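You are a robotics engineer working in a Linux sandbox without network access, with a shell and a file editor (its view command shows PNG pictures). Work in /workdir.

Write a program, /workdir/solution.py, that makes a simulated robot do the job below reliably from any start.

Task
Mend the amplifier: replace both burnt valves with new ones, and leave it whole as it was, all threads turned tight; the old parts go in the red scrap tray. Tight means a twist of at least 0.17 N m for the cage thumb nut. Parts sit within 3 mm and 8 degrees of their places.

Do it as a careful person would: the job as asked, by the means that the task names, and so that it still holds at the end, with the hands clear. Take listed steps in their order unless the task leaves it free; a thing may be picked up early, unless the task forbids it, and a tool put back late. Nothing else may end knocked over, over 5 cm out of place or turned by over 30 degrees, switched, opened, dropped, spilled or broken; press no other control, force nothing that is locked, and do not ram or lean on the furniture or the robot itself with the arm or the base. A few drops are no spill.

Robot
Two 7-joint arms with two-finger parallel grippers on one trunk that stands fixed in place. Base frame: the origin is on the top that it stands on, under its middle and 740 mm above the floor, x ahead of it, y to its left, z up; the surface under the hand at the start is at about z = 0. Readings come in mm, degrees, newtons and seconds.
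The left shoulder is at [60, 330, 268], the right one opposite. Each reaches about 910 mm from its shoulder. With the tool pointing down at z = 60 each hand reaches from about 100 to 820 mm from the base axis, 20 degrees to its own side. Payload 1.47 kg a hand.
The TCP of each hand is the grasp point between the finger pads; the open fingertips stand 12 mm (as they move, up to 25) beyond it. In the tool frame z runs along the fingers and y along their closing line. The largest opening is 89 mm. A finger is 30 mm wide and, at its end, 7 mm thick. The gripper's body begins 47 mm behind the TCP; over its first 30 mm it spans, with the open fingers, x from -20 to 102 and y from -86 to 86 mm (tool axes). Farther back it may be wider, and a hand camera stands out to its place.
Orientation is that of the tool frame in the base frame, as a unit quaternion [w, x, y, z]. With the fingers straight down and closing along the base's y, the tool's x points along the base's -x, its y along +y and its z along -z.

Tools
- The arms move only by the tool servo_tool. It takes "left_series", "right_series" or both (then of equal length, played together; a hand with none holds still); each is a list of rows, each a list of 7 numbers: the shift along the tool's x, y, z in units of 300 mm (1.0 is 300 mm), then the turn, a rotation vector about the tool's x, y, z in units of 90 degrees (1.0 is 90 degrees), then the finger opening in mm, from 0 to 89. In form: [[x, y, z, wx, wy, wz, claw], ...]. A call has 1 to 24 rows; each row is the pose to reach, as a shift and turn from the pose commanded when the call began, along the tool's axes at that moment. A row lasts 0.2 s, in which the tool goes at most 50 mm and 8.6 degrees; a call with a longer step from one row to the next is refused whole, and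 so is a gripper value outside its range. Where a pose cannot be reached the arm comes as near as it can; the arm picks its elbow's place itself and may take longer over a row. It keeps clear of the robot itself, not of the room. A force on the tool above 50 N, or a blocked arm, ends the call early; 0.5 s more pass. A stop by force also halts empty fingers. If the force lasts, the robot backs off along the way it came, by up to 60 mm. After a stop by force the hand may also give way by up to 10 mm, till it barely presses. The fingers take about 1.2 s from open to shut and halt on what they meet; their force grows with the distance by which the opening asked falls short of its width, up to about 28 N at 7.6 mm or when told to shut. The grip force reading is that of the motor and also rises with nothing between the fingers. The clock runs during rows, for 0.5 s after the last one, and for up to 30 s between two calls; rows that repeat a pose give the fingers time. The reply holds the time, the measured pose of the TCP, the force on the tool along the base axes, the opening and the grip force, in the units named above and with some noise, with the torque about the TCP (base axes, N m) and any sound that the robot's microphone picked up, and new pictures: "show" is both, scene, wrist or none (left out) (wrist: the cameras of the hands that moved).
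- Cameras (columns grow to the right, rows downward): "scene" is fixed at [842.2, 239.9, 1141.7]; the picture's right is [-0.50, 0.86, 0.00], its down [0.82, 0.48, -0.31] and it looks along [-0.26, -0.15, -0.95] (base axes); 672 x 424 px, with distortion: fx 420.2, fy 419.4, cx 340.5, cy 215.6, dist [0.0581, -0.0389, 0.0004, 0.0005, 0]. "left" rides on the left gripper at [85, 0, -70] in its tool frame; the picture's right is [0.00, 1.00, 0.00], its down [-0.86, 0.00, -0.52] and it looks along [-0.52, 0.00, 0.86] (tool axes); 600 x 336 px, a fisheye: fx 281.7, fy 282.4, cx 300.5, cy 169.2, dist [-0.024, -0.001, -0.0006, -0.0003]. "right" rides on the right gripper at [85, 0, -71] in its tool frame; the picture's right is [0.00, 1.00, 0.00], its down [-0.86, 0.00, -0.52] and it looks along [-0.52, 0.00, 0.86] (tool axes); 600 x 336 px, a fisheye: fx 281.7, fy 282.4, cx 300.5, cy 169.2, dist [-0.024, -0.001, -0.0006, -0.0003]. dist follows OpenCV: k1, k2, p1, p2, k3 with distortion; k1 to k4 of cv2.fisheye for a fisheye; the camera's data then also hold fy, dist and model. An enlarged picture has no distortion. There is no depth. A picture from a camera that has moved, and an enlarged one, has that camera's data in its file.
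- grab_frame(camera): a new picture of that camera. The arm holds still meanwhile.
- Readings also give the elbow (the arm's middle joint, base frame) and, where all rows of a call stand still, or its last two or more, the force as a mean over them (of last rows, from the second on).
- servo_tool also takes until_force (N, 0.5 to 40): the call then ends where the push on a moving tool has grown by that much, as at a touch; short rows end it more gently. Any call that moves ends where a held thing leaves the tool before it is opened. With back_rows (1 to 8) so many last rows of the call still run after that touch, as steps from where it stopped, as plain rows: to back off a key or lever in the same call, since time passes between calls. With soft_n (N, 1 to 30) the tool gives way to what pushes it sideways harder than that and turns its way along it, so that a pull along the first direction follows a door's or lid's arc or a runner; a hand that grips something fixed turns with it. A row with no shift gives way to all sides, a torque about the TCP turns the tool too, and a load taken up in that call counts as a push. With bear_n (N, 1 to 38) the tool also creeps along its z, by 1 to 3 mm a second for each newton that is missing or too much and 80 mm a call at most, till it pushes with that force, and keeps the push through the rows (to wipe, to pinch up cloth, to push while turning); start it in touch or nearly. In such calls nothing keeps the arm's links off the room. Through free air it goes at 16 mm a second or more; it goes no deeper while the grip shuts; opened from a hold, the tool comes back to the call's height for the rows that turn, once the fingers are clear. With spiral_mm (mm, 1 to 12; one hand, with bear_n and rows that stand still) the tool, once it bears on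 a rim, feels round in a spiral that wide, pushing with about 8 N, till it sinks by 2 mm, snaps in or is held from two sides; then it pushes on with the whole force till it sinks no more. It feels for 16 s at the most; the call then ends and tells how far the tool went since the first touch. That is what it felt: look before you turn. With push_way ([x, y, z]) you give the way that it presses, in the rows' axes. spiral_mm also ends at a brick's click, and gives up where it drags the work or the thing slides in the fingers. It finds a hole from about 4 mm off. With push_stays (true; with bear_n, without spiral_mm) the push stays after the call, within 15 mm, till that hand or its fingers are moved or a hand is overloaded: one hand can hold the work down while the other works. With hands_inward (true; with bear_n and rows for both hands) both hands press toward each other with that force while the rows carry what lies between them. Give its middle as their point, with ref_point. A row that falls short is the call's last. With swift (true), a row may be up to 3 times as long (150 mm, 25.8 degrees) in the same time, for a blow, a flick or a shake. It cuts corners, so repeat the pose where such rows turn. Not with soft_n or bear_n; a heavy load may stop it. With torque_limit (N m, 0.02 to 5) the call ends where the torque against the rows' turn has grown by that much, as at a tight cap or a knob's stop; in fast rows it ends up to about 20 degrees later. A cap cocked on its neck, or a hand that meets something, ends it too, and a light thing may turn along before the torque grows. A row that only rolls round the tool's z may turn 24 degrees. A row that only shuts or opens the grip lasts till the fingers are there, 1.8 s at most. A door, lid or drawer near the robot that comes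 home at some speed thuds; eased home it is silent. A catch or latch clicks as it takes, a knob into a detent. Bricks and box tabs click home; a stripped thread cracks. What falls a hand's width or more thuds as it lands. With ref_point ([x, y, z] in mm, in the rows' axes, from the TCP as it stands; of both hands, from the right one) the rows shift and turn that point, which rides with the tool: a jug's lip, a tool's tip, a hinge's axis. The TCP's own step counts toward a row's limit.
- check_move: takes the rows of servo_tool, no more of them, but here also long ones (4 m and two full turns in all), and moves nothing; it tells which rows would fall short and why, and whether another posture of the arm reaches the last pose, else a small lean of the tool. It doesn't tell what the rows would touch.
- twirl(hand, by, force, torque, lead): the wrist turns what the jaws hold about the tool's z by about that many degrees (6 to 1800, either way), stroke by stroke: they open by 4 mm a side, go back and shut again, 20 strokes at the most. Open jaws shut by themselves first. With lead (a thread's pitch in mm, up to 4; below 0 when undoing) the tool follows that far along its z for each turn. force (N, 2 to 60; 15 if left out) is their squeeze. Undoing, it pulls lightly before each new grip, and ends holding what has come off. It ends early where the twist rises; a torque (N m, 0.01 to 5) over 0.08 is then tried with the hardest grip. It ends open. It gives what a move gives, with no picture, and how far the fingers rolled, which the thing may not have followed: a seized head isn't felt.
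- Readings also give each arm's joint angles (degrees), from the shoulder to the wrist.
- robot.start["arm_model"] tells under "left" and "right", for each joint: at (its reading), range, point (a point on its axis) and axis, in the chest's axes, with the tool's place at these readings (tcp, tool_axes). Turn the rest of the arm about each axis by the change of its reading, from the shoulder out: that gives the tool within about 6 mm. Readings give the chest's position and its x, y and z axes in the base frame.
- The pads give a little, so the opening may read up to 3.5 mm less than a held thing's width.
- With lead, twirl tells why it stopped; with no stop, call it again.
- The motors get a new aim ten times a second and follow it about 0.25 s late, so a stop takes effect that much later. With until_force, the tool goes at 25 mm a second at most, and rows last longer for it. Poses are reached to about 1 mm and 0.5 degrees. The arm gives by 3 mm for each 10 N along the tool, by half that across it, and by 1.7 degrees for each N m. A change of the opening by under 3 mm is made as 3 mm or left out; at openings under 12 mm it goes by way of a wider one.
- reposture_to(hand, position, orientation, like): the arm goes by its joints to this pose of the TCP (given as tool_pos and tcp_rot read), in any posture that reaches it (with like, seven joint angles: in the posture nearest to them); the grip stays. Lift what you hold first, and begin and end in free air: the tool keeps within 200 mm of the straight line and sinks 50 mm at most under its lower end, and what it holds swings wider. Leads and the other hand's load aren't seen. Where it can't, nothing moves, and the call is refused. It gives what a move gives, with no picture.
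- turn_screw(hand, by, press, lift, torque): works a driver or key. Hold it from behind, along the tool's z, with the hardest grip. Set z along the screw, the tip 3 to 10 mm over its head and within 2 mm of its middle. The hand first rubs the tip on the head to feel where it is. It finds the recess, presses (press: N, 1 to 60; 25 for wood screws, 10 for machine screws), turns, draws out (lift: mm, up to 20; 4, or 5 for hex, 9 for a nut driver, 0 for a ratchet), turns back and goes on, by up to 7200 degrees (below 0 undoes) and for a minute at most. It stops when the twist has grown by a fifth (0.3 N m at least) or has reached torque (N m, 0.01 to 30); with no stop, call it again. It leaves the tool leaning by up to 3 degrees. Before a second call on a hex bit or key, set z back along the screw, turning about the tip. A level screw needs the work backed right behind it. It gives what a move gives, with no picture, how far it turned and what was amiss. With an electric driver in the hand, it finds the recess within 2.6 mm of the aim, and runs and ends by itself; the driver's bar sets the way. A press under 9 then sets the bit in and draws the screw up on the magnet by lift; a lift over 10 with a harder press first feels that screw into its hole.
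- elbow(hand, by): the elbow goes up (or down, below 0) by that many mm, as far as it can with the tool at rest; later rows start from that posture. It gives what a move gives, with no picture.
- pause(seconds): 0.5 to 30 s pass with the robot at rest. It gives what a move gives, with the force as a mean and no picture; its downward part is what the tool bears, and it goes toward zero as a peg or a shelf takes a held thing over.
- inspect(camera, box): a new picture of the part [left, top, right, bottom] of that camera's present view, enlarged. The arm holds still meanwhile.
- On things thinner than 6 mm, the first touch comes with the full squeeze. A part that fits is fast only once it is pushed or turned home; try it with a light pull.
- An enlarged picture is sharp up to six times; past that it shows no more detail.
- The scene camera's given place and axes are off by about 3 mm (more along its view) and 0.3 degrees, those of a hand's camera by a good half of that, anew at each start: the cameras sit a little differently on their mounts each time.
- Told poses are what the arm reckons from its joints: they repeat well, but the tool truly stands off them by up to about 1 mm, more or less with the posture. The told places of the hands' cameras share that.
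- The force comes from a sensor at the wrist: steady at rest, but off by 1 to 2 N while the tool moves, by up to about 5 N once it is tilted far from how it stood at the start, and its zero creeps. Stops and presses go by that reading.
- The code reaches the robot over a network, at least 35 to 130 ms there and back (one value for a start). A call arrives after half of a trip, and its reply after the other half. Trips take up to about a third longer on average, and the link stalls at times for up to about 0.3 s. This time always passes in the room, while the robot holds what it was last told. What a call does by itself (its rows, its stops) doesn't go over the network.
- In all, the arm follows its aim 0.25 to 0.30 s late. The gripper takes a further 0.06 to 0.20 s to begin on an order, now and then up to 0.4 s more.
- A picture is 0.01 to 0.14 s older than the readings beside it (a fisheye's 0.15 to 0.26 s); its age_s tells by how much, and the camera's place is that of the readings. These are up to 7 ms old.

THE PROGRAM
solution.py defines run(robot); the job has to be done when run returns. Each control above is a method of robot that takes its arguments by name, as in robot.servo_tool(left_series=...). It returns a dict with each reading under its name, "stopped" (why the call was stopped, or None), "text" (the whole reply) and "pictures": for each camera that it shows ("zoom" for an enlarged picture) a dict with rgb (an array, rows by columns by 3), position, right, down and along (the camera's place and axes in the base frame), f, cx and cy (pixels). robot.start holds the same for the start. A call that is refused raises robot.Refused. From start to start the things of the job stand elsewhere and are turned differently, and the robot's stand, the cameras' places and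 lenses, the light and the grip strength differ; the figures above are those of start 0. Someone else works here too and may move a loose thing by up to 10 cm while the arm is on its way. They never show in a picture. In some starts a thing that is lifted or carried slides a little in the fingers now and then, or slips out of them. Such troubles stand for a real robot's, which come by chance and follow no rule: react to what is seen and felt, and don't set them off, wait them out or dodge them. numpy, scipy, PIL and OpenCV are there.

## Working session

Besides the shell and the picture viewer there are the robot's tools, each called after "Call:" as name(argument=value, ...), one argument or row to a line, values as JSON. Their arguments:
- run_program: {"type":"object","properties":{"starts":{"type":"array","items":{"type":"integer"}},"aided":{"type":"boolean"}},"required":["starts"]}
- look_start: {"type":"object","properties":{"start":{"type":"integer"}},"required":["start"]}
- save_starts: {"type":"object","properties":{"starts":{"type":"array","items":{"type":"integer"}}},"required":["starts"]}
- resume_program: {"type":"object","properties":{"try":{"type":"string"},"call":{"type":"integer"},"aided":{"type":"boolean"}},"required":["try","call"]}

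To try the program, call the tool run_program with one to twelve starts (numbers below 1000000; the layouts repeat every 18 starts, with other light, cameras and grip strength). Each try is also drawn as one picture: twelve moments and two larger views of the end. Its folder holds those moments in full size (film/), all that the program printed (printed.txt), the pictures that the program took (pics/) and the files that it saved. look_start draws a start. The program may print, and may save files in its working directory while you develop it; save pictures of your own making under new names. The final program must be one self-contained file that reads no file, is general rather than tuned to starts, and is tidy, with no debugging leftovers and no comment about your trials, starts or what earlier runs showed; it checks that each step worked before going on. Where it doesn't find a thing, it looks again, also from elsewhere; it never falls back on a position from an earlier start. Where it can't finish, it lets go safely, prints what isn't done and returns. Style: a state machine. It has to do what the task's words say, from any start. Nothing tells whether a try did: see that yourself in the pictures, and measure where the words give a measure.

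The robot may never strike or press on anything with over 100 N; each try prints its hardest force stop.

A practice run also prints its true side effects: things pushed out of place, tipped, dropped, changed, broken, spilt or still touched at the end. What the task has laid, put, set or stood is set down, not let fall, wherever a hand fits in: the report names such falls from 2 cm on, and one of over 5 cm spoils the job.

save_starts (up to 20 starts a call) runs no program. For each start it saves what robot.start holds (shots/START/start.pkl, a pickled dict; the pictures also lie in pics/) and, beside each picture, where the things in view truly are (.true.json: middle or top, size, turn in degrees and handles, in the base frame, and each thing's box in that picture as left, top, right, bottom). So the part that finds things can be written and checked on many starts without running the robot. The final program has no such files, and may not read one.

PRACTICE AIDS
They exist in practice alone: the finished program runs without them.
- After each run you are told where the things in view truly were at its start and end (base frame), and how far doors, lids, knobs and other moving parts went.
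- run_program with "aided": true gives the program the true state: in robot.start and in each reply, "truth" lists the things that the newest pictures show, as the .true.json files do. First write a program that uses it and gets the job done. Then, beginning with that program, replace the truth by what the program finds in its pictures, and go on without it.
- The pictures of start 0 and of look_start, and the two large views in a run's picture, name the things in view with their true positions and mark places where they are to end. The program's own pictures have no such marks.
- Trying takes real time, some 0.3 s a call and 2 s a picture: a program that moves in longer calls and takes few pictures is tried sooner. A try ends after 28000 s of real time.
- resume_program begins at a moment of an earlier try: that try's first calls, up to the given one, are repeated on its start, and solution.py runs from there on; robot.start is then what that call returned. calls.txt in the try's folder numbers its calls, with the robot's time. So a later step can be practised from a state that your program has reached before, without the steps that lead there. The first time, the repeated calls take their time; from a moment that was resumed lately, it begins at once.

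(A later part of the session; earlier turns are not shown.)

```bash
cd /workdir; sed -n 1,360p src/i_job.py
```

```text
# ---------------------------------------------------------------- the job

PITCH, SNUG, TIGHT, TIGHT_ENOUGH = 1.0, 0.13, 0.24, 0.2
ON_RIM = 10.8
SHUT, NUT_SHUT, NUT_GAPE = 2.0, NUT_WIDTH - 14, NUT_WIDTH + 8
PASSING, FIRM = ("passing",), ("passing", "firm")
HANDOVERS = {giver: Pose((500, -130 * way, 270), axes_from(level(80 * way) + 0.84 * EZ, EZ) @ turn(EZ, 15 * way))
             for giver, way in (("right", 1), ("left", -1))}
LAST_RESORTS = {"give_up": "lower_loads", "lower_loads": "finish", "finish": "report"}


class Job:
    """The state machine: each state does one step, checks it and names the next state.

    A state that fails raises a Setback, which leads through recover and survey back to choose."""

    def __init__(self, robot):
        self.link, self.room = Link(robot), Room()
        hands = {side: Hand(self.link, side, self.room) for side in HANDS}
        self.left, self.right = self.hands = tuple(hands.values())
        self.left.other, self.right.other = self.right, self.left
        for side, hand in hands.items():
            hand.camera = Camera(self.link, side, hands)
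        self.scene = Camera(self.link, "scene", hands)
        self.first_views = [self.scene.lens, self.left.camera.lens, self.right.camera.lens]
        self.hand = self.part = self.socket = self.purpose = self.grip = self.stroke = None
        self.measured = False
        self.visits, self.setbacks = collections.Counter(), collections.Counter()

    def step(self, state):
        self.visits[state] += 1
        try:
            return getattr(self, state)()
        except (Setback, self.link.robot.Refused, np.linalg.LinAlgError) as setback:
            print(f"{state}: {setback}")
            self.setbacks[state] += 1
            hopeless = self.setbacks[state] >= 6 or sum(self.setbacks.values()) >= 20
            return LAST_RESORTS.get(state, "give_up" if hopeless else "recover")

    def nearest(self, point):
        return sorted(self.hands, key=lambda hand: hand.span(point))

    # ---- deciding

    def choose(self):
        room, cage = self.room, [self.room.cage]
        if self.visits["choose"] > 150:
            return "give_up"
        for self.hand in self.hands:
            if self.hand.load:
                self.part = self.hand.load
                return "use_load"
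        steps = [(room.nuts + cage + room.burnt, "missing", "search_seats"),
                 (room.nuts, "stray", "fetch_part"), (room.nuts, "fitted", "undo_nut"), (cage, "fitted", "lift_cage"),
                 (room.burnt, "loose", "fetch_lying"), (room.burnt, "fitted", "pull_valve"),
                 (room.new, "started", "press_valve"), (room.new, "missing", "search_seats"),
                 (room.new, "standing", "fetch_standing"), (room.new, "loose", "fetch_lying"),
                 (cage, "loose", "fetch_part"), (room.nuts, "started", "tighten_nut"),
                 (room.nuts, "loose", "fetch_part")]
        for parts, state, step in steps:
            for self.part in parts:
                if self.part.state == state:
                    return step if self.measured or state == "missing" else "measure"
        return "finish"

    def use_load(self):
        room, part = self.room, self.part
        if part in room.burnt:
            return "scrap" if self.hand is self.left else "set_aside"
        if part in room.new:
            return self.purpose
        underneath = room.new + ([room.cage] if part in room.nuts else [])
        if self.measured and all(other.state == "mended" for other in underneath):
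            return "fit_cage" if part is room.cage else "fit_nut"
        return "park"

    # ---- looking over the table

    def survey(self):
        room, known = self.room, self.room.amplifier
        views, self.first_views = self.first_views, []
        for side in (90, 0, -90):
            self.left.go_home()
            self.right.go_home()
            views.append(self.right.look(vec(580, -240, 0), 900, 480, -side))
            self.right.go_home()
            views += [self.left.look(point, 900, 480, side) for point in (vec(560, 100, 0), vec(600, 420, 0))]
            views.append(self.scene.whole())
            if room.furnish(views):
                break
        else:
            room.amplifier = known
            raise Setback("the amplifier, the tray and the valve block are not all in sight")
        if known and np.all(np.less(known.gap(room.amplifier), (9, 3))):
            room.amplifier = known
        else:
            self.measured = False
        room.map_floor(views)
        return "choose"

    def measure(self):
        """Fixes the amplifier's pose by its two posts."""
        hand, room, places = self.left, self.room, []
        self.right.go_home()
        for seat in room.posts:
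            nut = next((nut for nut in room.nuts if nut.seat is seat and nut.state in ON_SEAT), None)
            outline, height = (nut_outline, NUT_HEIGHT) if nut else (stud_outline, STUD_TOP - CAGE_TOP)
            pose = room.where(nut) if nut else room.amplifier * seat
            if hand.camera.error.any():
                views = [hand.look(pose(EZ * height), 26, 155, hand.aim.yaw if places else None, 32)]
            else:
                views = hand.calibrate(outline, pose, height, 28, 155)
            fit = fit_outline(views, outline, pose, [6, 6, 0, 0, 0, 0])
            if fit.support < 0.45:
                raise Setback("a post of the amplifier is not where it was")
            places.append(fit.pose.p)
        if abs(norm((places[0] - places[1])[:2]) - 2 * POST_X) > 1.5:
            raise Setback("the amplifier's posts do not match")
        room.amplifier = flat_pose(*np.mean(places, 0)[:2], heading(places[0] - places[1]))
        self.measured = True
        return "choose"

    def check_seat(self):
        """Looks whether the part that was just fitted sits right down."""
        hand, part = self.hand, self.part
        seat = self.room.where(part)
        pose = hand.sight(part, seat, [0.7, 0.7, 5, 0, 0, 0])
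        if pose is None or abs(pose.p[2] - seat.p[2]) > 3:
            pose = hand.see_seated(part, seat)
        if pose is None:
            part.state, part.pose = "missing", seat
        elif pose.p[2] - seat.p[2] > 3:
            self.reopen(part.seat, pose)
        else:
            return "choose"
        raise Setback(f"the {part.name} does not sit in its place")

    def reopen(self, seat, pose):
        """Notes that the part is on that seat with that pose, and has to come off it."""
        part = self.part
        part.state = "standing" if part in self.room.new else "fitted"
        part.seat, part.pose, part.rise = seat, pose, max(0.0, pose.p[2] - seat.p[2])

    # ---- searching for a missing part

    def pick_out(self, parts, places):
        """Looks closely at the likely places in turn, for parts of one sort. Tells whether all were found."""
        room, parts, looks = self.room, list(parts), 0
        swings = ((70, -70), (110, -20), (20, -110))[self.part.misses % 3]
        for near in places:
            if not parts or looks >= 6:
                break
            if distance_to(room.part_boxes(), near(EZ * 10)[None])[0] < 8:
                continue
            part, looks = parts[0], looks + 1
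            hand = self.nearest(near.p)[0] if part.kind == "valve" else self.left
            hand.other.go_home()
            pose = hand.see_loose(part, near, swings)
            if pose:
                scrapped, stray = part in room.burnt and room.in_tray(pose.p), part.kind == "nut" and near.p[2] > 0
                part.state, part.pose = "scrapped" if scrapped else "stray" if stray else "loose", pose
                parts.pop(0)
        return not parts

    def search_seats(self):
        room, part = self.room, self.part
        for seat in room.free_seats(part) if part.pose else ():
            place = room.amplifier * seat
            if norm((place.p - part.pose.p)[:2]) < 35:
                hand = self.nearest(place.p)[0] if part in room.new else self.left
                hand.other.go_home()
                pose = hand.see_seated(part, place)
                if pose:
                    self.reopen(seat, pose)
                    return "choose"
        by_block = part in room.new and (part.pose is None or norm(part.pose.p - room.block.p) < 170)
        return "search_block" if by_block else "search_near"

    def search_near(self):
        part = self.part
        centre = part.pose.p * (1, 1, 0)
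        hand = self.nearest(centre)[0]
        hand.other.go_home()
        views = hand.look_round(centre, 260, 400, (80, -80))
        if views and self.pick_out([part], self.room.likely_places(part.kind, views, centre, 220)):
            return "choose"
        return "search_block" if part in self.room.new else "search_table"

    def search_block(self):
        """Looks for the new valves in the block's holes, then round about it."""
        hand, room = self.right, self.room
        self.left.go_home()
        wide = hand.look(room.block.p, 300, 400, 100)
        fit = fit_outline([wide], block_outline, room.block, [8, 8, 0, 0, 0, 5], fine=1.0)
        if fit.support < 0.4:
            raise Setback("the valve block is not where it was")
        if hand.camera.error.any():
            views = [hand.look(fit.pose(EZ * 30), 130, 240, hand.outward(fit.pose.p) + swing, 22) for swing in (90, -90)]
        else:
            views = hand.calibrate(block_outline, fit.pose, BLOCK_HEIGHT, 130, 240)
        room.block = fit_outline(views, block_outline, fit.pose, [4, 4, 0, 0, 0, 2]).pose
        for valve in room.new:
            if valve.state == "standing" and valve.pose.p[2] < SEATED_HEIGHT - 10:
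                valve.state = "missing"
        wanted = [valve for valve in room.new if valve.state == "missing"]
        for x in both(HOLE_X):
            hole = room.block * flat_pose(x, 0, 0, STANDING_HEIGHT)
            fit = fit_outline(views, valve_outline, hole, [2, 2, 0, 3, 3, 0], block_boxes(room.block))
            if wanted and fit.support > 0.45:
                valve = wanted.pop(0)
                valve.state, valve.pose = "standing", fit.pose
        if not wanted or self.pick_out(wanted, room.likely_places("valve", [wide] + views, room.block.p, 260)):
            return "choose"
        self.part = next(valve for valve in wanted if valve.state == "missing")
        return "search_table"

    def search_table(self):
        room, part = self.room, self.part
        centres = [vec(x, y, 0) for x in (340, 620) for y in (-380, -120, 140, 400)]
        for centre in sorted(centres, key=lambda centre: norm(centre - (part.pose or room.block).p)):
            hand = self.nearest(centre)[0]
            hand.other.go_home()
            views = hand.look_round(centre, 260, 400, (80, -80))
            if views and self.pick_out([part], room.likely_places(part.kind, views, centre, 180)[:3]):
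                return "choose"
        if part in room.burnt and part.misses:
            part.state = "lost"
        raise Setback(f"the {part.name} is not found")

    def find_again(self):
        """Looks where a valve that was just moved has come to rest."""
        valve = self.part
        valve.state, base = "missing", valve.pose(EZ * VALVE_BASE)
        self.pick_out([valve], [flat_pose(base[0], base[1], 0, self.room.floor_under(base))])
        return "choose"

    # ---- nuts and cage

    def grasp_nut(self, direction):
        """Shuts on a nut that is on its post, with the wrist ready for a stroke that way."""
        hand, nut = self.left, self.part
        pose = self.room.where(nut)
        self.right.go_home()
        hand.fly(from_above(pose, NUT_GRIP + 45, hand.outward(pose.p) - pose.yaw), 36)
        pose = hand.sight(nut, pose, [4, 4, 0, 0, 0, 0])
        if pose is None:
            raise Setback("the thumb nut is not where it was")
        self.hand, self.stroke = hand, hand.wind_up(direction)
        hand.close_on(nut, from_above(pose, NUT_GRIP, hand.aim.yaw - pose.yaw), NUT_WIDTH)

    def undo_nut(self):
        """Turns the nut stroke by stroke, until a light pull lifts it."""
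        hand, nut = self.left, self.part
        self.grasp_nut(-1)
        lead = PITCH * self.stroke / 360
        for _ in range(12):
            rows = [(hand.aim, NUT_SHUT)] + hand.rolls(hand.aim, self.stroke, NUT_SHUT, lead)
            end, pull = rows[-1][0], bool(nut.rise > 4.2)
            nut.rise -= lead
            stopped = hand.play(rows + [(end.advanced(-3), NUT_SHUT)] * 3 * pull, swift=True)
            if stopped or abs(hand.opening - NUT_WIDTH) > 3:
                nut.state, nut.pose = "missing", self.room.where(nut)
                raise Setback("the fingers have lost the thumb nut")
            if pull and hand.force[2] > -2.5:
                hand.carry(nut, hand.pose * from_above(flat_pose(0, 0, 0), NUT_GRIP, 0).inverse())
                hand.draw_out(20, 5)
                return "choose"
            hand.play([(end, NUT_SHUT)] * pull + [(end, NUT_GAPE)] + hand.rolls(end, -self.stroke, NUT_GAPE))
        nut.state, nut.pose = "missing", self.room.amplifier * nut.seat
        raise Setback("the thumb nut does not come off")

    def lift_cage(self):
        hand, cage = self.left, self.part
        pose = self.room.where(cage)
        side = hand.easiest(pose.p, (pose.yaw, pose.yaw + 180))[0] - pose.yaw
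        self.right.go_home()
        hand.fly(from_above(pose, CAGE_GRIP + 60, side), 75)
        pose = hand.sight(cage, pose, [4, 4, 0, 0, 0, 3])
        if pose is None:
            raise Setback("the cage is not where it was")
        hand.take(cage, pose, from_above(pose, CAGE_GRIP, side), CAGE_WIDTH)
        hand.draw_out(18, 5)
        hand.move(hand.aim.advanced(-100), step=20)
        return "choose"

    def park(self):
        """Sets a nut or the cage on bare table; a nut leaves the cage its place."""
        hand, room, part, reserved = self.left, self.room, self.part, []
        hand.raise_elbow()
        hand.see_load()
        if part is not room.cage and room.cage.state == "fitted":
            hold = from_above(flat_pose(0, 0, 0), CAGE_GRIP, 0).inverse()
            reserved = [cage_box(place) for place in itertools.islice(hand.parkings(room.cage, hold), 1)]
        for place in itertools.islice(hand.parkings(part, part.hold, reserved), 80):
            tool = place * part.hold.inverse()
            if hand.try_flight(tool.moved(EZ * 30)):
                hand.set_down(tool, "loose")
                part.pose = flat_pose(*part.pose.p[:2], part.pose.yaw)
                return "choose"
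        hand.go_home()
        raise Setback(f"there is no room on the table for the {part.name}")

    def fetch_part(self):
        hand, room, part = self.left, self.room, self.part
        pose, is_cage = part.pose, part is room.cage
        height, width = (CAGE_GRIP, CAGE_WIDTH) if is_cage else (NUT_GRIP, NUT_WIDTH)
        sides = hand.easiest(pose.p, pose.yaw + np.arange(0, 360, 180 if is_cage else 15))
        for gape, side in itertools.product((width + 20, width + 9), np.array(sides) - pose.yaw):
            tool = from_above(pose, height, side)
            onward = [from_above(room.amplifier * part.seat, height + 115, side)] if is_cage else []
            if (room.clearance([tool.moved(EZ * 7), tool.moved(EZ * 50)], gripper_points(gape), part).min() > 4
                    and hand.reaches(tool) and hand.reaches(*onward)):
                break
        else:
            if part.state == "stray":
                part.state = "loose"
                return "choose"
            raise Setback(f"the {part.name} lies where the hand cannot take it")
        self.right.go_home()
        hand.fly(tool.advanced(-50), gape)
        pose = hand.sight(part, pose, [4, 4, 0, 0, 0, 3 * is_cage])
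        if pose is None:
            part.state = "missing"
            return "choose"
        hand.take(part, pose, from_above(pose, height, side), width)
        hand.move(hand.aim.advanced(-40), step=15)
        return "choose"

    def fit_cage(self):
        hand, room, cage = self.left, self.room, self.part
        seat = room.amplifier * cage.seat
        self.right.go_home()
        hand.fly((seat * cage.hold.inverse()).moved(EZ * 122))
        hand.see_load()
        tool = seat * cage.hold.inverse()
        hand.move(tool.moved(EZ * 122))
        if not hand.feel(tool.moved(EZ * 18), 5) and hand.lower_onto(seat, 11) > 3:
            hand.grope(8, 4)
        if hand.height_over(seat) > 3:
            hand.move(tool.moved(EZ * 122), step=15)
            raise Setback("the cage does not go onto its posts")
        hand.let_go("mended", 60, 20)
        return "check_seat"

    def fit_nut(self):
        hand, room, nut = self.left, self.room, self.part
        nut.seat = room.free_seats(nut)[0]
        seat = room.amplifier * nut.seat
        hand.fly(from_above(seat, NUT_GRIP + 48, hand.outward(seat.p) - seat.yaw))
        self.stroke = hand.wind_up(1)
        hand.grip(hand.claw, rest=1)
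        hand.see_load()
        fit = fit_outline([hand.camera.close_up(seat(EZ * 6), 14)], stud_outline, seat, [2.5, 2.5, 0, 0, 0, 0])
        if fit.support < 0.4:
            raise Setback("the post is not where it was")
        seat = Pose(fit.pose.p, turn(EZ, (hand.aim * nut.hold).yaw))
        if hand.lower_onto(seat, 11) > 8.5:
            hand.grope(6, 3)
        rise = hand.height_over(seat)
        if not 2 < rise < 8.5:
```

```bash
cd /workdir; sed -n 361,700p src/i_job.py; cat src/dev.py
```

```text
            hand.move(hand.aim.advanced(-30))
            raise Setback("the thumb nut does not find its post")
        nut.state, nut.rise, hand.load = "started", rise, None
        return "screw_down"

    def tighten_nut(self):
        self.grasp_nut(1)
        return "screw_down"

    def screw_down(self):
        """Runs the nut down in quick strokes until it is snug, then takes it anew and tightens it slowly."""
        hand, nut, snug = self.left, self.part, False
        for _ in range(14):
            hand.grip(NUT_SHUT)
            if abs(hand.opening - NUT_WIDTH) > 3:
                nut.state, nut.pose = "missing", self.room.where(nut)
                raise Setback("the fingers have lost the thumb nut")
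            start, stroke = hand.aim, 150 if snug else self.stroke
            lead = min(PITCH * stroke / 360, nut.rise)
            stopped = hand.play(hand.rolls(start, stroke, NUT_SHUT, lead, 6.5 if snug else 23.5), swift=True,
                                torque_limit=TIGHT if snug else SNUG)
            if snug and abs(hand.torque[2]) >= TIGHT_ENOUGH:
                nut.state, nut.rise = "mended", 0.0
                hand.grip(NUT_GAPE)
                hand.move(hand.aim.advanced(-45))
                return "check_seat"
            turned = (start.yaw - hand.aim.yaw + 5) % 360 - 5
            snug, lead = bool(stopped), lead * turned / stroke
            nut.rise -= lead
            end = start * Pose(EZ * lead, turn(EZ, turned))
            hand.play([(hand.aim, NUT_GAPE)] + hand.rolls(end, -turned, NUT_GAPE))
        nut.state = "fitted"
        raise Setback("the thumb nut does not get tight")

    # ---- burnt valves

    def pull_valve(self):
        hand, room, valve = self.left, self.room, self.part
        pose = room.where(valve)
        side = hand.easiest(pose.p, (pose.yaw + 90, pose.yaw - 90))[0] - pose.yaw
        self.right.go_home()
        hand.fly(from_above(pose, VALVE_GRIP + 75, side), 44)
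        fit = fit_outline([hand.camera.close_up(room.amplifier(EZ * DECK), 130)], amplifier_outline(False),
                          room.amplifier, [2, 2, 0, 0, 0, 1], room.boxes_above(TRANSFORMER_TOP + 5), fine=0.8)
        if fit.support < 0.35 or norm(fit.pose.p - room.amplifier.p) > 2.5:
            self.measured = False
            raise Setback("the amplifier is not where it was")
        hand.take(valve, pose, from_above(pose, VALVE_GRIP, side), GLASS_WIDTH)
        hand.draw_out(27, 3)
        hand.move(hand.aim.advanced(-105), step=30)
        return "choose"

    def see_tray(self):
        """Looks at the tray anew, and returns that view."""
        room = self.room
        view = self.left.look(room.tray(EZ * 15), 150, 300, None, 12)
        fit = fit_outline([view], tray_outline, room.tray, [12, 12, 0, 0, 0, 4], fine=1.0)
        if fit.support * fit.seen < 0.4:
            raise Setback("the tray is not where it was")
        room.tray = fit.pose
        return view

    def scrap(self):
        hand, room = self.left, self.room
        hand.raise_elbow()
        hand.see_load()
        self.see_tray()
        options, others = [], [other.box(other.pose) for other in room.burnt if other.state == "scrapped"]
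        for x, y, yaw in itertools.product(range(-50, 51, 10), range(-70, 71, 10), range(0, 360, 15)):
            spine = flat_pose(x, y, yaw)(np.outer((-14, 0, 25, 50), EX))
            to_walls = np.min((71, 96) - np.abs(spine[:, :2]))
            spare = min(to_walls, distance_to(others, room.tray(spine) + EZ * 18).min()) - 16
            if spare > 6:
                place = room.tray * flat_pose(x, y, yaw)
                inward = wrap(place.yaw + 180 - hand.outward(place.p))
                options.append((max(inward / 40, -inward / 12) - min(spare, 24) / 5, *place.p[:2], place.yaw))
        hand.lay_down(options, TRAY_FLOOR, "scrapped")
        return "check_tray"

    def check_tray(self):
        """Counts the valves in the tray and notes how they lie."""
        room, view, poses = self.room, self.see_tray(), []
        for merit, near in Plan([view], room.tray.p, 120, 3.0).locate(base_pattern(TRAY_FLOOR), [0], 5, 28):
            if merit > 0.1 and room.in_tray(near.p) and len(poses) < len(room.burnt):
                pose = fit_loose_valve([view], near.p + EZ * TRAY_FLOOR, [])
                if pose and all(norm(pose.p - other.p) > 22 for other in poses):
                    poses.append(pose)
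        for valve in room.burnt:
            if valve.state == "scrapped":
                valve.state, valve.pose = ("scrapped", poses.pop()) if poses else ("missing", valve.pose)
        return "choose"

    # ---- new valves, and valves that lie

    def fetch_standing(self):
        room, valve = self.room, self.part
        hand = self.nearest(valve.pose.p)[0]
        hand.other.go_home()
        hand.fly(from_above(valve.pose, VALVE_GRIP + 55, hand.outward(valve.pose.p) - valve.pose.yaw), 60)
        pose = hand.circle(valve.pose, room.boxes(valve), [3, 3, 0, 3, 3, 0])
        if pose is None:
            valve.state = "missing"
            return "choose"
        tool, self.socket = hand.top_grip(valve, pose)
        self.purpose = "plug" if self.socket else "set_aside"
        hand.fly(tool.advanced(-55), GLASS_WIDTH + 14)
        hand.take(valve, pose, tool, GLASS_WIDTH)
        hand.draw_out(24, 5)
        hand.move(hand.aim.moved(EZ * 60), step=30)
        return "choose"

    def fetch_lying(self):
        """Decides how to get at a valve: take it as it is wanted, roll it clear first, or move it to open table."""
        valve, hands = self.part, self.nearest(self.part.pose.p)
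        ways = [(self.left, FIRM, "scrap") if valve in self.room.burnt else (hands[0], PASSING, "hand_over")]
        ways += [(hand, uses, "set_aside") for uses in (FIRM, ("pinch",)) for hand in hands]
        for self.hand, uses, self.purpose in ways:
            self.grip = self.hand.lying_grip(valve, valve.pose, uses, WIDE_GAPE)
            self.stroke = not self.grip and valve.rolls < 4 and self.hand.rolling_stroke(valve, uses)
            if self.stroke:
                return "roll_away"
            self.grip = self.grip or self.hand.lying_grip(valve, valve.pose, uses, NARROW_GAPE)
            if self.grip:
                return "pick_up"
        raise Setback(f"the {valve.name} lies where no hand can take it")

    def hover(self, tool, claw):
        """Goes to that pose by a lying valve and returns how the valve has shifted, or None if it is gone."""
        hand, valve = self.hand, self.part
        hand.other.go_home()
        hand.fly(tool, 55)
        pose = hand.sight(valve, valve.pose, [0, 3, 3, 4, 0, 0])
        if pose is None:
            valve.state = "missing"
            return None
        hand.grip(claw)
        shift, valve.pose = pose * valve.pose.inverse(), pose
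        return shift

    def pick_up(self):
        hand, valve, (tool, width, gape) = self.hand, self.part, self.grip
        shift = self.hover(tool.advanced(-60), gape)
        if shift:
            hand.take(valve, valve.pose, shift * tool, width - 0.4)
            hand.move(hand.aim.advanced(-40), step=10)
        return "choose"

    def roll_away(self):
        """Rolls a valve off what it lies against, under the fingertips."""
        hand, valve, (tool, way) = self.hand, self.part, self.stroke
        valve.rolls += 1
        shift = self.hover(tool.moved(EZ * 50), 12)
        if shift is None:
            return "choose"
        tool = shift * tool
        hand.line_up(tool.moved(EZ * 8))
        if not hand.feel(tool.moved(-EZ * 4), 2):
            raise Setback(f"the fingertips do not meet the {valve.name}")
        hand.go(hand.aim.moved(way * 2 * ROLL), step=4, rest=2, bear_n=3)
        hand.move(hand.aim.moved(EZ * 8), step=2)
        hand.move(hand.aim.moved(EZ * 40))
        valve.pose = valve.pose.moved(way * ROLL)
        return "find_again"

    def set_aside(self):
        """Lays a valve on open table, where the hand that is to have it can take it well."""
        hand, room, valve = self.hand, self.room, self.part
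        taker, uses = (self.left, FIRM) if valve in room.burnt else (hand, PASSING)

        @functools.cache
        def suits(x, y, yaw):
            poses = [flat_pose(x, y, yaw) * resting_valve(-2, 0).moved(EY * roll) for roll in (-12, 12)]
            return all(taker.lying_grip(valve, pose, uses, WIDE_GAPE) for pose in poses)

        here, cells, options = hand.pose * valve.hold, room.floor_cells[::3, ::3].reshape(-1, 3), []
        floor_room = room.floor_room()
        cells = np.array([cell for cell in cells[floor_room(cells) > 30]
                          if taker.span(cell) < min(660, taker.other.span(cell) - 30) and hand.span(cell) < 680])
        for yaw in range(0, 360, 20) if len(cells) else ():
            spares = floor_room(cells[:, None] + np.outer((-14, 20, 54), level(yaw))).min(1)
            options += [(norm(cell - here.p) / 100 - min(spare, 75) / 10 + max(0, 380 - hand.span(cell)) / 40
                         + abs(wrap(yaw + 180 - taker.outward(cell))) / 90, *cell[:2], yaw)
                        for cell, spare in zip(cells, spares) if spare > 34]
        hand.other.go_home()
        hand.go_home()
        hand.lay_down(options, 0, "loose", suits)
        return "find_again"

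    def hand_over(self):
        """One hand holds the valve up by its base; the other finds its stripe and takes it by the top."""
        giver, taker, valve = self.hand, self.hand.other, self.part
        rolled = rolled_for(valve.hold)
        giver.fly(HANDOVERS[giver.side] * rolled * valve.hold.inverse())
        giver.see_load()
        pose = giver.pose * valve.hold
        taker.fly(from_above(pose * rolled.inverse(), VALVE_GRIP + 55, 0), 60)
        pose = taker.circle(pose, [], [3, 3, 3, 3, 3, 0])
        giver.check_load()
        if pose is None:
            raise Setback("the valve's stripe is not seen")
        tool, self.socket = taker.top_grip(valve, pose)
        taker.fly(tool.advanced(-55), GLASS_WIDTH + 14)
        taker.take(valve, pose, tool, GLASS_WIDTH)
        giver.load, self.purpose = None, "plug" if self.socket else "set_aside"
        giver.grip(55)
        giver.move(giver.aim.advanced(-70), step=25)
        taker.check_load()
        giver.go_home()
        return "choose"

    def plug(self):
        hand, room, valve = self.hand, self.room, self.part
        seat = room.amplifier * self.socket
        hand.other.go_home()
        hand.fly((seat * valve.hold.inverse()).moved(EZ * 125))
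        hand.see_load()
        tool = seat * valve.hold.inverse()
        hand.move(tool.moved(EZ * 125))
        hand.move(tool.moved(EZ * 70), step=20, rest=2)
        rim = seat.moved(EZ * (SOCKET_TOP - SEATED_HEIGHT))
        fit = fit_outline([hand.camera.close_up(rim.p, 28)], socket_outline, rim, [5, 5, 0, 0, 0, 2], fine=0.3)
        if fit.support < 0.5:
            hand.move(tool.moved(EZ * 125))
            raise Setback("the socket is not where it was")
        seat = seat.moved(fit.pose.p - rim.p)
        snaps = self.link.snaps
        if hand.lower_onto(seat, 14, 7) > ON_RIM:
            hand.grope(10, 4)
        if hand.height_over(seat) > ON_RIM:
            hand.draw_out(20, 4)
            hand.move(tool.moved(EZ * 125), step=20)
            raise Setback("the new valve does not go into its socket")
        if self.link.snaps == snaps:
            hand.push_down(24, tool.p[2] - 1)
        valve.seat, home = self.socket, self.link.snaps > snaps
        hand.let_go("mended" if home else "started", 75, 12)
        return "check_seat" if home else "choose"

    def press_valve(self):
        """Presses a valve that has not snapped in on its top, with shut fingertips, and feels how high it ends."""
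        hand, valve, snaps = self.left, self.part, self.link.snaps
        self.hand = hand
        seat = self.room.amplifier * valve.seat
        side = hand.easiest(seat.p, (seat.yaw, seat.yaw + 180))[0] - seat.yaw
        tool = from_above(seat, VALVE_TOP + fingertip(SHUT), side)
        self.right.go_home()
        hand.fly(tool.moved(EZ * 45), 44)
        pose = hand.sight(valve, seat.moved(EZ * 5), [1.5, 1.5, 6, 3, 3, 0])
        if pose is None:
            valve.state, valve.pose = "missing", seat
            return "choose"
        hand.grip(SHUT)
        hand.line_up(tool.moved(EZ * 18))
        hand.feel(tool.moved(-EZ * 4), 3, 2.5)
        hand.push_down(40, tool.p[2] - 3)
        rise = hand.pose.p[2] - tool.p[2]
        hand.go(tool.moved(EZ * 15), step=5)
        hand.grip(44)
        hand.move(tool.moved(EZ * 45))
        if self.link.snaps == snaps and abs(rise) > 2:
            valve.state, valve.pose = "missing", seat
            raise Setback("the new valve does not go home")
        valve.state = "mended"
        return "check_seat"

    # ---- setbacks, and the end

    def recover(self):
        """Draws back, and doubts more with each setback on the same part."""
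        part = self.part
        if part:
            part.misses += 1
            self.measured &= part.misses % 2 == 1
            if part.state in ("loose", "stray", "standing"):
                part.state = "missing"
            elif part.state == "held" and part.misses % 3 == 0:
                self.purpose = "set_aside"
        for hand in self.hands:
            hand.withdraw()
        return "survey"

    def give_up(self):
        for self.hand in self.hands:
            self.hand.withdraw()
            self.part = self.hand.load
            if self.part and self.part.kind == "valve":
                self.set_aside()
            elif self.part:
                self.park()
        return "finish"

    def lower_loads(self):
        """Lets a load that finds no place straight down onto whatever is beneath it."""
        for hand in self.hands:
            if hand.load and hand.feel(hand.aim.moved(-EZ * hand.aim.p[2]), 3):
                hand.let_go("loose", 60)
        return "finish"

    def finish(self):
        for hand in self.hands:
            hand.try_flight(hand.home, 89)
        return "report"

    def report(self):
        undone = [f"{part.name} ({part.state})" for part in self.room.parts if part.state not in ("mended", "scrapped")]
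        print("Not done: " + ", ".join(undone) if undone else "The amplifier is mended.")
        return None


def run(robot):
    job, state = Job(robot), "survey"
    while state:
        state = job.step(state)


# ---- development only
import time, pickle, os, json, sys, glob, io, traceback
_call = Link.call
def note(*a):
    with open('trace.txt', 'a') as f: print(*a, file=f)
def _traced(self, control, **k):
    t = time.time()
    r = _call(self, control, **k)
    self.n = getattr(self, 'n', 0) + 1
    hs = [h for h in HANDS if h + '_series' in k or k.get('hand') == h]
    s = f"#{self.n} t={self.latest['time_s']:.1f} ({time.time()-t:.0f}r) {control[:5]}"
    for h in hs:
        L = self.latest
        s += f" {h[0]}[{len(k.get(h+'_series',[]))}] {L[h+'_tool_pos']} F{L[h+'_wrist_force']} T{L[h+'_wrist_torque']} op {L[h+'_opening']}/{L[h+'_grip_force']} j{[round(L[h+'_joint angles'][i]) for i in (0,1,2,6)]}".replace(', ', ',')
    s += ''.join(f' {a}={b}' for a, b in k.items() if a in ('until_force', 'bear_n', 'spiral_mm', 'torque_limit'))
    ex = [l[:260] for l in r['text'].split('\n') if l and not l.startswith(('left_', 'right_', 'chest', 'time_s', 'left joints', 'right joints', 'truth'))]
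    if control in ('inspect', 'grab_frame'):
        key = 'zoom' if control == 'inspect' else k['camera']
        s += ' ' + k['camera']; ex = []
        pickle.dump({'pic': r['pictures'][key], 'camera': k['camera'], 'error': {h: a.camera.error for h, a in JOB[0].scene.arms.items()},
                     'state': {a: b for a, b in self.latest.items() if a not in ('pictures', 'arm_model')}}, open(f'p{self.n:03d}.pkl', 'wb'))
    note(s, *[e.replace('the force on the tool changed by as much as was asked; the commanded pose now lies on the row\'s line, as far along as the tool got', 'FORCE') for e in ex])
    return r
Link.call = _traced
JOB = []
def P(p): return f"{p.p.round(1).tolist()} yaw {p.yaw:.1f} z{p.R[:,2].round(3).tolist()}".replace(', ', ',')
_fit = fit_outline
def fit_outline(views, outline, pose, slack, *a, **k):
    f = _fit(views, outline, pose, slack, *a, **k)
    who = sys._getframe(1).f_code.co_name
    if who not in ('fit_loose_valve', '<genexpr>'):
        note(f"     fit {who} {outline.__name__} sup {f.support:.2f} seen {f.seen:.2f} moved {(f.pose.p-pose.p).round(1).tolist()} {pose.gap(f.pose)[1]:.1f}deg -> {P(f.pose)}")
    return f
def _logged(name, show):
    inner = globals()[name]
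    def outer(*a, **k):
        r = inner(*a, **k); note('     ', name, show(r)); return r
    globals()[name] = outer
_logged('mount_error', lambda r: None if r is None else r.round(2))
_logged('stripe_turned', lambda r: f"{P(r[0])} clarity {r[1]:.2f}")
_logged('fit_loose_valve', lambda r: '0.00 None' if r is None else f"1.00 {P(r)}")
_logged('looks_burnt', str)
_likely = Room.likely_places
def _likely2(self, *a):
    r = _likely(self, *a); note('      likely', a[0], [p.p.round().astype(int).tolist() for p in r[:8]]); return r
Room.likely_places = _likely2
class _Pick(pickle.Pickler):
    def persistent_id(self, o): return 'robot' if o is JOB[0].link.robot else None
    def reducer_override(self, o):
        if isinstance(o, type) and o.__name__ in ('Job', 'Link', 'Room', 'Hand', 'Part', 'Pose', 'Camera', 'View', 'Kinematics'):
            return eval, (f"__import__('builtins').LIB['{o.__name__}']",)
        return NotImplemented
def load_job(path, robot):
    import builtins; builtins.LIB = globals()
    class U(pickle.Unpickler):
        def persistent_load(self, i): return robot
    return U(open(path, 'rb')).load()
_step = Job.step
def _stepped(self, state):
    JOB[:] = [self]
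    if state not in ('choose', 'use_load'):
        n = getattr(self.link, 'n', 0)
        for v in [self.scene.lens, self.left.camera.lens, self.right.camera.lens]: v.blurred = {}
        _Pick(open(f'ck_{n:03d}_{state}.pkl', 'wb')).dump((self, state))
        note(f'== {state} (call {n}) real {time.time()-T0:.0f}s', [p.state for p in self.room.parts])
        tr = [(t['name'][:9], t.get('centre'), t['yaw'], t.get('tilt')) for t in self.link.latest.get('truth', []) if t['name'] in ('new valve', 'cage thumb nut', 'valve cage', 'burnt valve', 'valve block')]
        if tr: note('     truth', str(tr).replace('.0', '').replace(', ', ','))
    if state in STOP_AT and getattr(self.link, 'n', 0) > N0[0]: print('stopping at', state); return None
    k = sum(self.setbacks.values())
    nxt = _step(self, state)
    if sum(self.setbacks.values()) > k:
        note('!! SETBACK', state)
        if sum(self.setbacks.values()) - N0[1] >= MAX_SETBACKS: return None
    return nxt
Job.step = _stepped
T0 = time.time(); STOP_AT = (); RESUME = None; MAX_SETBACKS = 1; N0 = [0, 0]
_run = run
def run(robot):
    if not RESUME:
        pickle.dump(dict(robot.start), open('start.pkl', 'wb'))
        job, state = Job(robot), 'survey'
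        while state:
            state = job.step(state); state = globals().get('HOOK', lambda j, s: s)(job, state)
        return
    job, state = load_job(glob.glob('/workdir/runs/' + RESUME + '*')[0], robot)
    job.link.snaps = 0; job.link.latest.update(robot.start); N0[:] = job.link.n, sum(job.setbacks.values()); JOB[:] = [job]
    state = globals().get('FIX', lambda j, s: s)(job, state)
    while state:
        state = job.step(state); state = globals().get('HOOK', lambda j, s: s)(job, state)
```

```bash
cd /workdir; cat ts.sh tt.sh; ls runs | tail -20; ./ts.sh 025_start106 | tail -70 | cut -c1-200
```

```text
#!/bin/bash
# ts.sh run [pattern] : states and fits of a trace
cat runs/$1*/printed.txt; grep -v "^#\|truth" runs/$1*/trace.txt | grep "${2:-.}" | cut -c1-170 | sed "s/'fitted'/F/g; s/'missing'/?/g; s/'loose'/L/g; s/'scrapped'/S/g; s/'mended'/M/g"
#!/bin/bash
# tt.sh run from to : calls of a trace
awk -v a=$2 -v b=$3 '/^#/{n=substr($1,2)+0} n>=a&&n<=b' runs/$1*/trace.txt | grep -v "truth" | sed "s/ servo / /; s/'fitted'/F/g; s/'missing'/?/g; s/'loose'/L/g; s/'scrapped'/S/g; s/'mended'/M/g; s/stopped in row/STOP/; s/(left hand)//; s/(right hand)//" | cut -c1-${4:-330}
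012_start53
013_start3
014_start17
015_start71
016_start67
016_start70
017_start0
017_start53
018_start85
019_start85
020_start85
021_start85
022_start60
022_start89
023_start60
024_start11
025_start106
025_start90
025_start92
025_start98
     fit furnish <lambda> sup 0.69 seen 1.00 moved [-2.1, -3.8, -0.0] 1.5deg -> [589.9,62.2,-0.0] yaw 113.5 z[-0.0,0.0,1.0]
     fit furnish <lambda> sup 0.79 seen 1.00 moved [2.5, -2.6, -0.0] 0.1deg -> [592.4,59.6,-0.0] yaw 113.4 z[0.0,-0.0,1.0]
     fit furnish <lambda> sup 0.84 seen 1.00 moved [-1.3, 0.0, -0.0] 0.3deg -> [588.6,62.2,-0.0] yaw 113.7 z[0.0,0.0,1.0]
     fit furnish <lambda> sup 0.83 seen 1.00 moved [-1.2, 2.3, -0.0] 0.7deg -> [588.6,64.5,-0.0] yaw 112.7 z[0.0,-0.0,1.0]
     fit furnish <lambda> sup 0.82 seen 1.00 moved [5.1, -0.6, 0.0] 0.1deg -> [595.0,61.6,0.0] yaw 113.6 z[0.0,0.0,1.0]
     fit furnish tray_outline sup 0.65 seen 1.00 moved [2.1, -8.6, 0.0] 0.3deg -> [558.1,381.4,0.0] yaw 88.3 z[-0.0,-0.0,1.0]
     fit furnish tray_outline sup 0.91 seen 1.00 moved [1.2, -7.1, -0.0] 1.2deg -> [559.4,374.3,0.0] yaw 89.5 z[0.0,-0.0,1.0]
     fit furnish tray_outline sup 0.74 seen 1.00 moved [-0.7, 0.1, 0.0] 0.1deg -> [557.5,381.6,0.0] yaw 88.2 z[-0.0,-0.0,1.0]
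     fit furnish tray_outline sup 0.86 seen 1.00 moved [0.3, 9.3, -0.0] 0.4deg -> [558.4,390.7,0.0] yaw 88.7 z[0.0,-0.0,1.0]
     fit furnish tray_outline sup 0.94 seen 1.00 moved [6.3, -0.1, -0.0] 0.0deg -> [564.4,381.3,0.0] yaw 88.3 z[0.0,-0.0,1.0]
     fit furnish block_outline sup 0.75 seen 1.00 moved [-0.7, -1.8, 0.0] 2.3deg -> [579.3,-229.8,0.0] yaw 90.3 z[0.0,-0.0,1.0]
     fit furnish block_outline sup 1.00 seen 1.00 moved [1.4, -3.1, 0.0] 0.6deg -> [580.7,-233.0,0.0] yaw 89.7 z[0.0,-0.0,1.0]
     fit furnish block_outline sup 0.96 seen 1.00 moved [-1.7, 1.1, -0.0] 0.5deg -> [577.6,-228.7,0.0] yaw 90.8 z[0.0,-0.0,1.0]
     fit furnish block_outline sup 0.74 seen 1.00 moved [-1.0, 1.0, -0.0] 1.1deg -> [578.2,-228.8,-0.0] yaw 91.4 z[0.0,-0.0,1.0]
     fit furnish block_outline sup 1.00 seen 1.00 moved [5.1, -1.0, -0.0] 0.1deg -> [584.4,-230.8,-0.0] yaw 90.2 z[0.0,-0.0,1.0]
== search_seats (call 178) real 863s [L, L, L, S, S, ?, ?]
== search_block (call 178) real 863s [L, L, L, S, S, ?, ?]
     fit search_block block_outline sup 0.98 seen 1.00 moved [1.0, 5.0, -0.0] 0.6deg -> [581.7,-228.0,0.0] yaw 90.3 z[0.0,-0.0,1.0]
     fit mount_error block_outline sup 0.41 seen 1.00 moved [-2.2, -1.9, -0.0] 0.5deg -> [579.5,-229.9,0.0] yaw 90.8 z[0.0,0.0,1.0]
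      mount_error None
!! SETBACK search_block
== recover (call 187) real 888s [L, L, L, S, S, ?, ?]
== survey (call 189) real 891s [L, L, L, S, S, ?, ?]
     fit furnish <lambda> sup 0.70 seen 1.00 moved [-2.1, -4.1, 0.0] 1.3deg -> [589.9,61.9,0.0] yaw 113.3 z[0.0,0.0,1.0]
     fit furnish <lambda> sup 0.79 seen 1.00 moved [2.0, -3.9, -0.0] 0.1deg -> [591.9,58.0,-0.0] yaw 113.5 z[0.0,-0.0,1.0]
     fit furnish <lambda> sup 0.84 seen 1.00 moved [-1.1, 0.2, 0.0] 0.4deg -> [588.8,62.1,0.0] yaw 113.8 z[0.0,0.0,1.0]
     fit furnish <lambda> sup 0.83 seen 1.00 moved [-1.1, 2.7, -0.0] 0.7deg -> [588.8,64.6,-0.0] yaw 112.6 z[0.0,0.0,1.0]
     fit furnish <lambda> sup 0.83 seen 1.00 moved [5.1, -0.3, -0.0] 0.2deg -> [595.0,61.6,-0.0] yaw 113.6 z[0.0,0.0,1.0]
     fit furnish tray_outline sup 0.63 seen 1.00 moved [2.3, -8.6, 0.0] 0.3deg -> [558.3,381.4,0.0] yaw 88.3 z[-0.0,0.0,1.0]
     fit furnish tray_outline sup 0.93 seen 1.00 moved [0.3, -7.0, -0.0] 0.2deg -> [558.6,374.4,-0.0] yaw 88.5 z[-0.0,0.0,1.0]
     fit furnish tray_outline sup 0.74 seen 1.00 moved [-0.4, 0.0, 0.0] 0.1deg -> [557.9,381.4,0.0] yaw 88.2 z[-0.0,0.0,1.0]
     fit furnish tray_outline sup 0.86 seen 1.00 moved [0.2, 9.9, 0.0] 0.1deg -> [558.5,391.3,0.0] yaw 88.3 z[-0.0,0.0,1.0]
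     fit furnish tray_outline sup 0.94 seen 1.00 moved [6.1, -0.1, 0.0] 0.1deg -> [564.4,381.3,0.0] yaw 88.3 z[-0.0,0.0,1.0]
     fit furnish block_outline sup 0.77 seen 1.00 moved [-0.9, -2.1, -0.0] 2.4deg -> [579.1,-230.1,-0.0] yaw 90.4 z[-0.0,0.0,1.0]
     fit furnish block_outline sup 1.00 seen 1.00 moved [1.1, -2.7, 0.0] 0.2deg -> [580.2,-232.8,-0.0] yaw 90.1 z[0.0,0.0,1.0]
     fit furnish block_outline sup 0.95 seen 1.00 moved [-1.3, 1.3, -0.0] 0.1deg -> [577.8,-228.8,-0.0] yaw 90.5 z[-0.0,-0.0,1.0]
     fit furnish block_outline sup 0.74 seen 1.00 moved [-0.7, 1.9, -0.0] 0.7deg -> [578.4,-228.3,-0.0] yaw 91.1 z[-0.0,0.0,1.0]
     fit furnish block_outline sup 1.00 seen 1.00 moved [5.3, -0.7, 0.0] 0.1deg -> [584.4,-230.8,-0.0] yaw 90.2 z[0.0,-0.0,1.0]
== search_seats (call 198) real 916s [L, L, L, S, S, ?, ?]
== search_block (call 198) real 916s [L, L, L, S, S, ?, ?]
     fit search_block block_outline sup 0.99 seen 1.00 moved [0.9, 5.2, -0.0] 0.0deg -> [581.1,-227.6,-0.0] yaw 90.1 z[-0.0,0.0,1.0]
     fit mount_error block_outline sup 0.41 seen 1.00 moved [-1.6, -2.1, 0.0] 0.7deg -> [579.5,-229.7,-0.0] yaw 90.8 z[-0.0,0.0,1.0]
      mount_error None
!! SETBACK search_block
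== recover (call 207) real 945s [L, L, L, S, S, ?, ?]
== survey (call 209) real 949s [L, L, L, S, S, ?, ?]
     fit furnish <lambda> sup 0.67 seen 1.00 moved [-2.6, -4.0, -0.0] 1.7deg -> [589.4,62.0,-0.0] yaw 113.7 z[-0.0,0.0,1.0]
     fit furnish <lambda> sup 0.78 seen 1.00 moved [1.9, -3.2, -0.0] 0.0deg -> [591.3,58.8,-0.0] yaw 113.7 z[-0.0,-0.0,1.0]
     fit furnish <lambda> sup 0.83 seen 1.00 moved [-0.9, 0.3, 0.0] 0.1deg -> [588.5,62.3,-0.0] yaw 113.8 z[-0.0,-0.0,1.0]
     fit furnish <lambda> sup 0.82 seen 1.00 moved [-0.6, 2.5, -0.0] 0.8deg -> [588.8,64.5,-0.0] yaw 112.8 z[-0.0,0.0,1.0]
     fit furnish <lambda> sup 0.83 seen 1.00 moved [5.5, -0.4, 0.0] 0.1deg -> [594.9,61.6,-0.0] yaw 113.6 z[-0.0,0.0,1.0]
     fit furnish tray_outline sup 0.65 seen 1.00 moved [2.1, -8.8, 0.0] 0.3deg -> [558.1,381.2,0.0] yaw 88.3 z[-0.0,0.0,1.0]
     fit furnish tray_outline sup 0.93 seen 1.00 moved [1.0, -6.6, -0.0] 0.3deg -> [559.2,374.7,0.0] yaw 88.6 z[-0.0,-0.0,1.0]
     fit furnish tray_outline sup 0.77 seen 1.00 moved [-0.2, -0.0, 0.0] 0.1deg -> [557.9,381.2,0.0] yaw 88.2 z[0.0,0.0,1.0]
     fit furnish tray_outline sup 0.89 seen 1.00 moved [0.1, 9.1, -0.0] 0.2deg -> [558.3,390.3,-0.0] yaw 88.5 z[0.0,0.0,1.0]
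     fit furnish tray_outline sup 0.94 seen 1.00 moved [6.3, 0.0, 0.0] 0.1deg -> [564.5,381.2,0.0] yaw 88.4 z[0.0,0.0,1.0]
     fit furnish block_outline sup 0.75 seen 1.00 moved [-1.0, -1.7, -0.0] 2.8deg -> [579.0,-229.7,-0.0] yaw 90.8 z[-0.0,-0.0,1.0]
     fit furnish block_outline sup 1.00 seen 1.00 moved [1.4, -3.0, -0.0] 1.0deg -> [580.4,-232.7,-0.0] yaw 89.8 z[-0.0,-0.0,1.0]
     fit furnish block_outline sup 0.96 seen 1.00 moved [-2.1, 1.5, -0.0] 0.1deg -> [576.9,-228.2,-0.0] yaw 90.8 z[0.0,-0.0,1.0]
     fit furnish block_outline sup 0.75 seen 1.00 moved [-0.5, 1.1, -0.0] 0.7deg -> [578.6,-228.6,-0.0] yaw 91.6 z[-0.0,-0.0,1.0]
     fit furnish block_outline sup 1.00 seen 1.00 moved [5.4, -1.2, 0.0] 0.5deg -> [584.4,-230.9,0.0] yaw 90.3 z[-0.0,-0.0,1.0]
== search_seats (call 218) real 975s [L, L, L, S, S, ?, ?]
== search_block (call 218) real 975s [L, L, L, S, S, ?, ?]
     fit search_block block_outline sup 1.00 seen 1.00 moved [0.7, 4.7, -0.0] 0.3deg -> [581.2,-228.0,-0.0] yaw 90.1 z[-0.0,-0.0,1.0]
     fit mount_error block_outline sup 0.42 seen 1.00 moved [-1.9, -1.7, 0.0] 0.7deg -> [579.3,-229.7,0.0] yaw 90.8 z[-0.0,-0.0,1.0]
      mount_error None
!! SETBACK search_block
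== give_up (call 227) real 1003s [L, L, L, S, S, ?, ?]
== finish (call 229) real 1007s [L, L, L, S, S, ?, ?]
== report (call 230) real 1011s [L, L, L, S, S, ?, ?]
```

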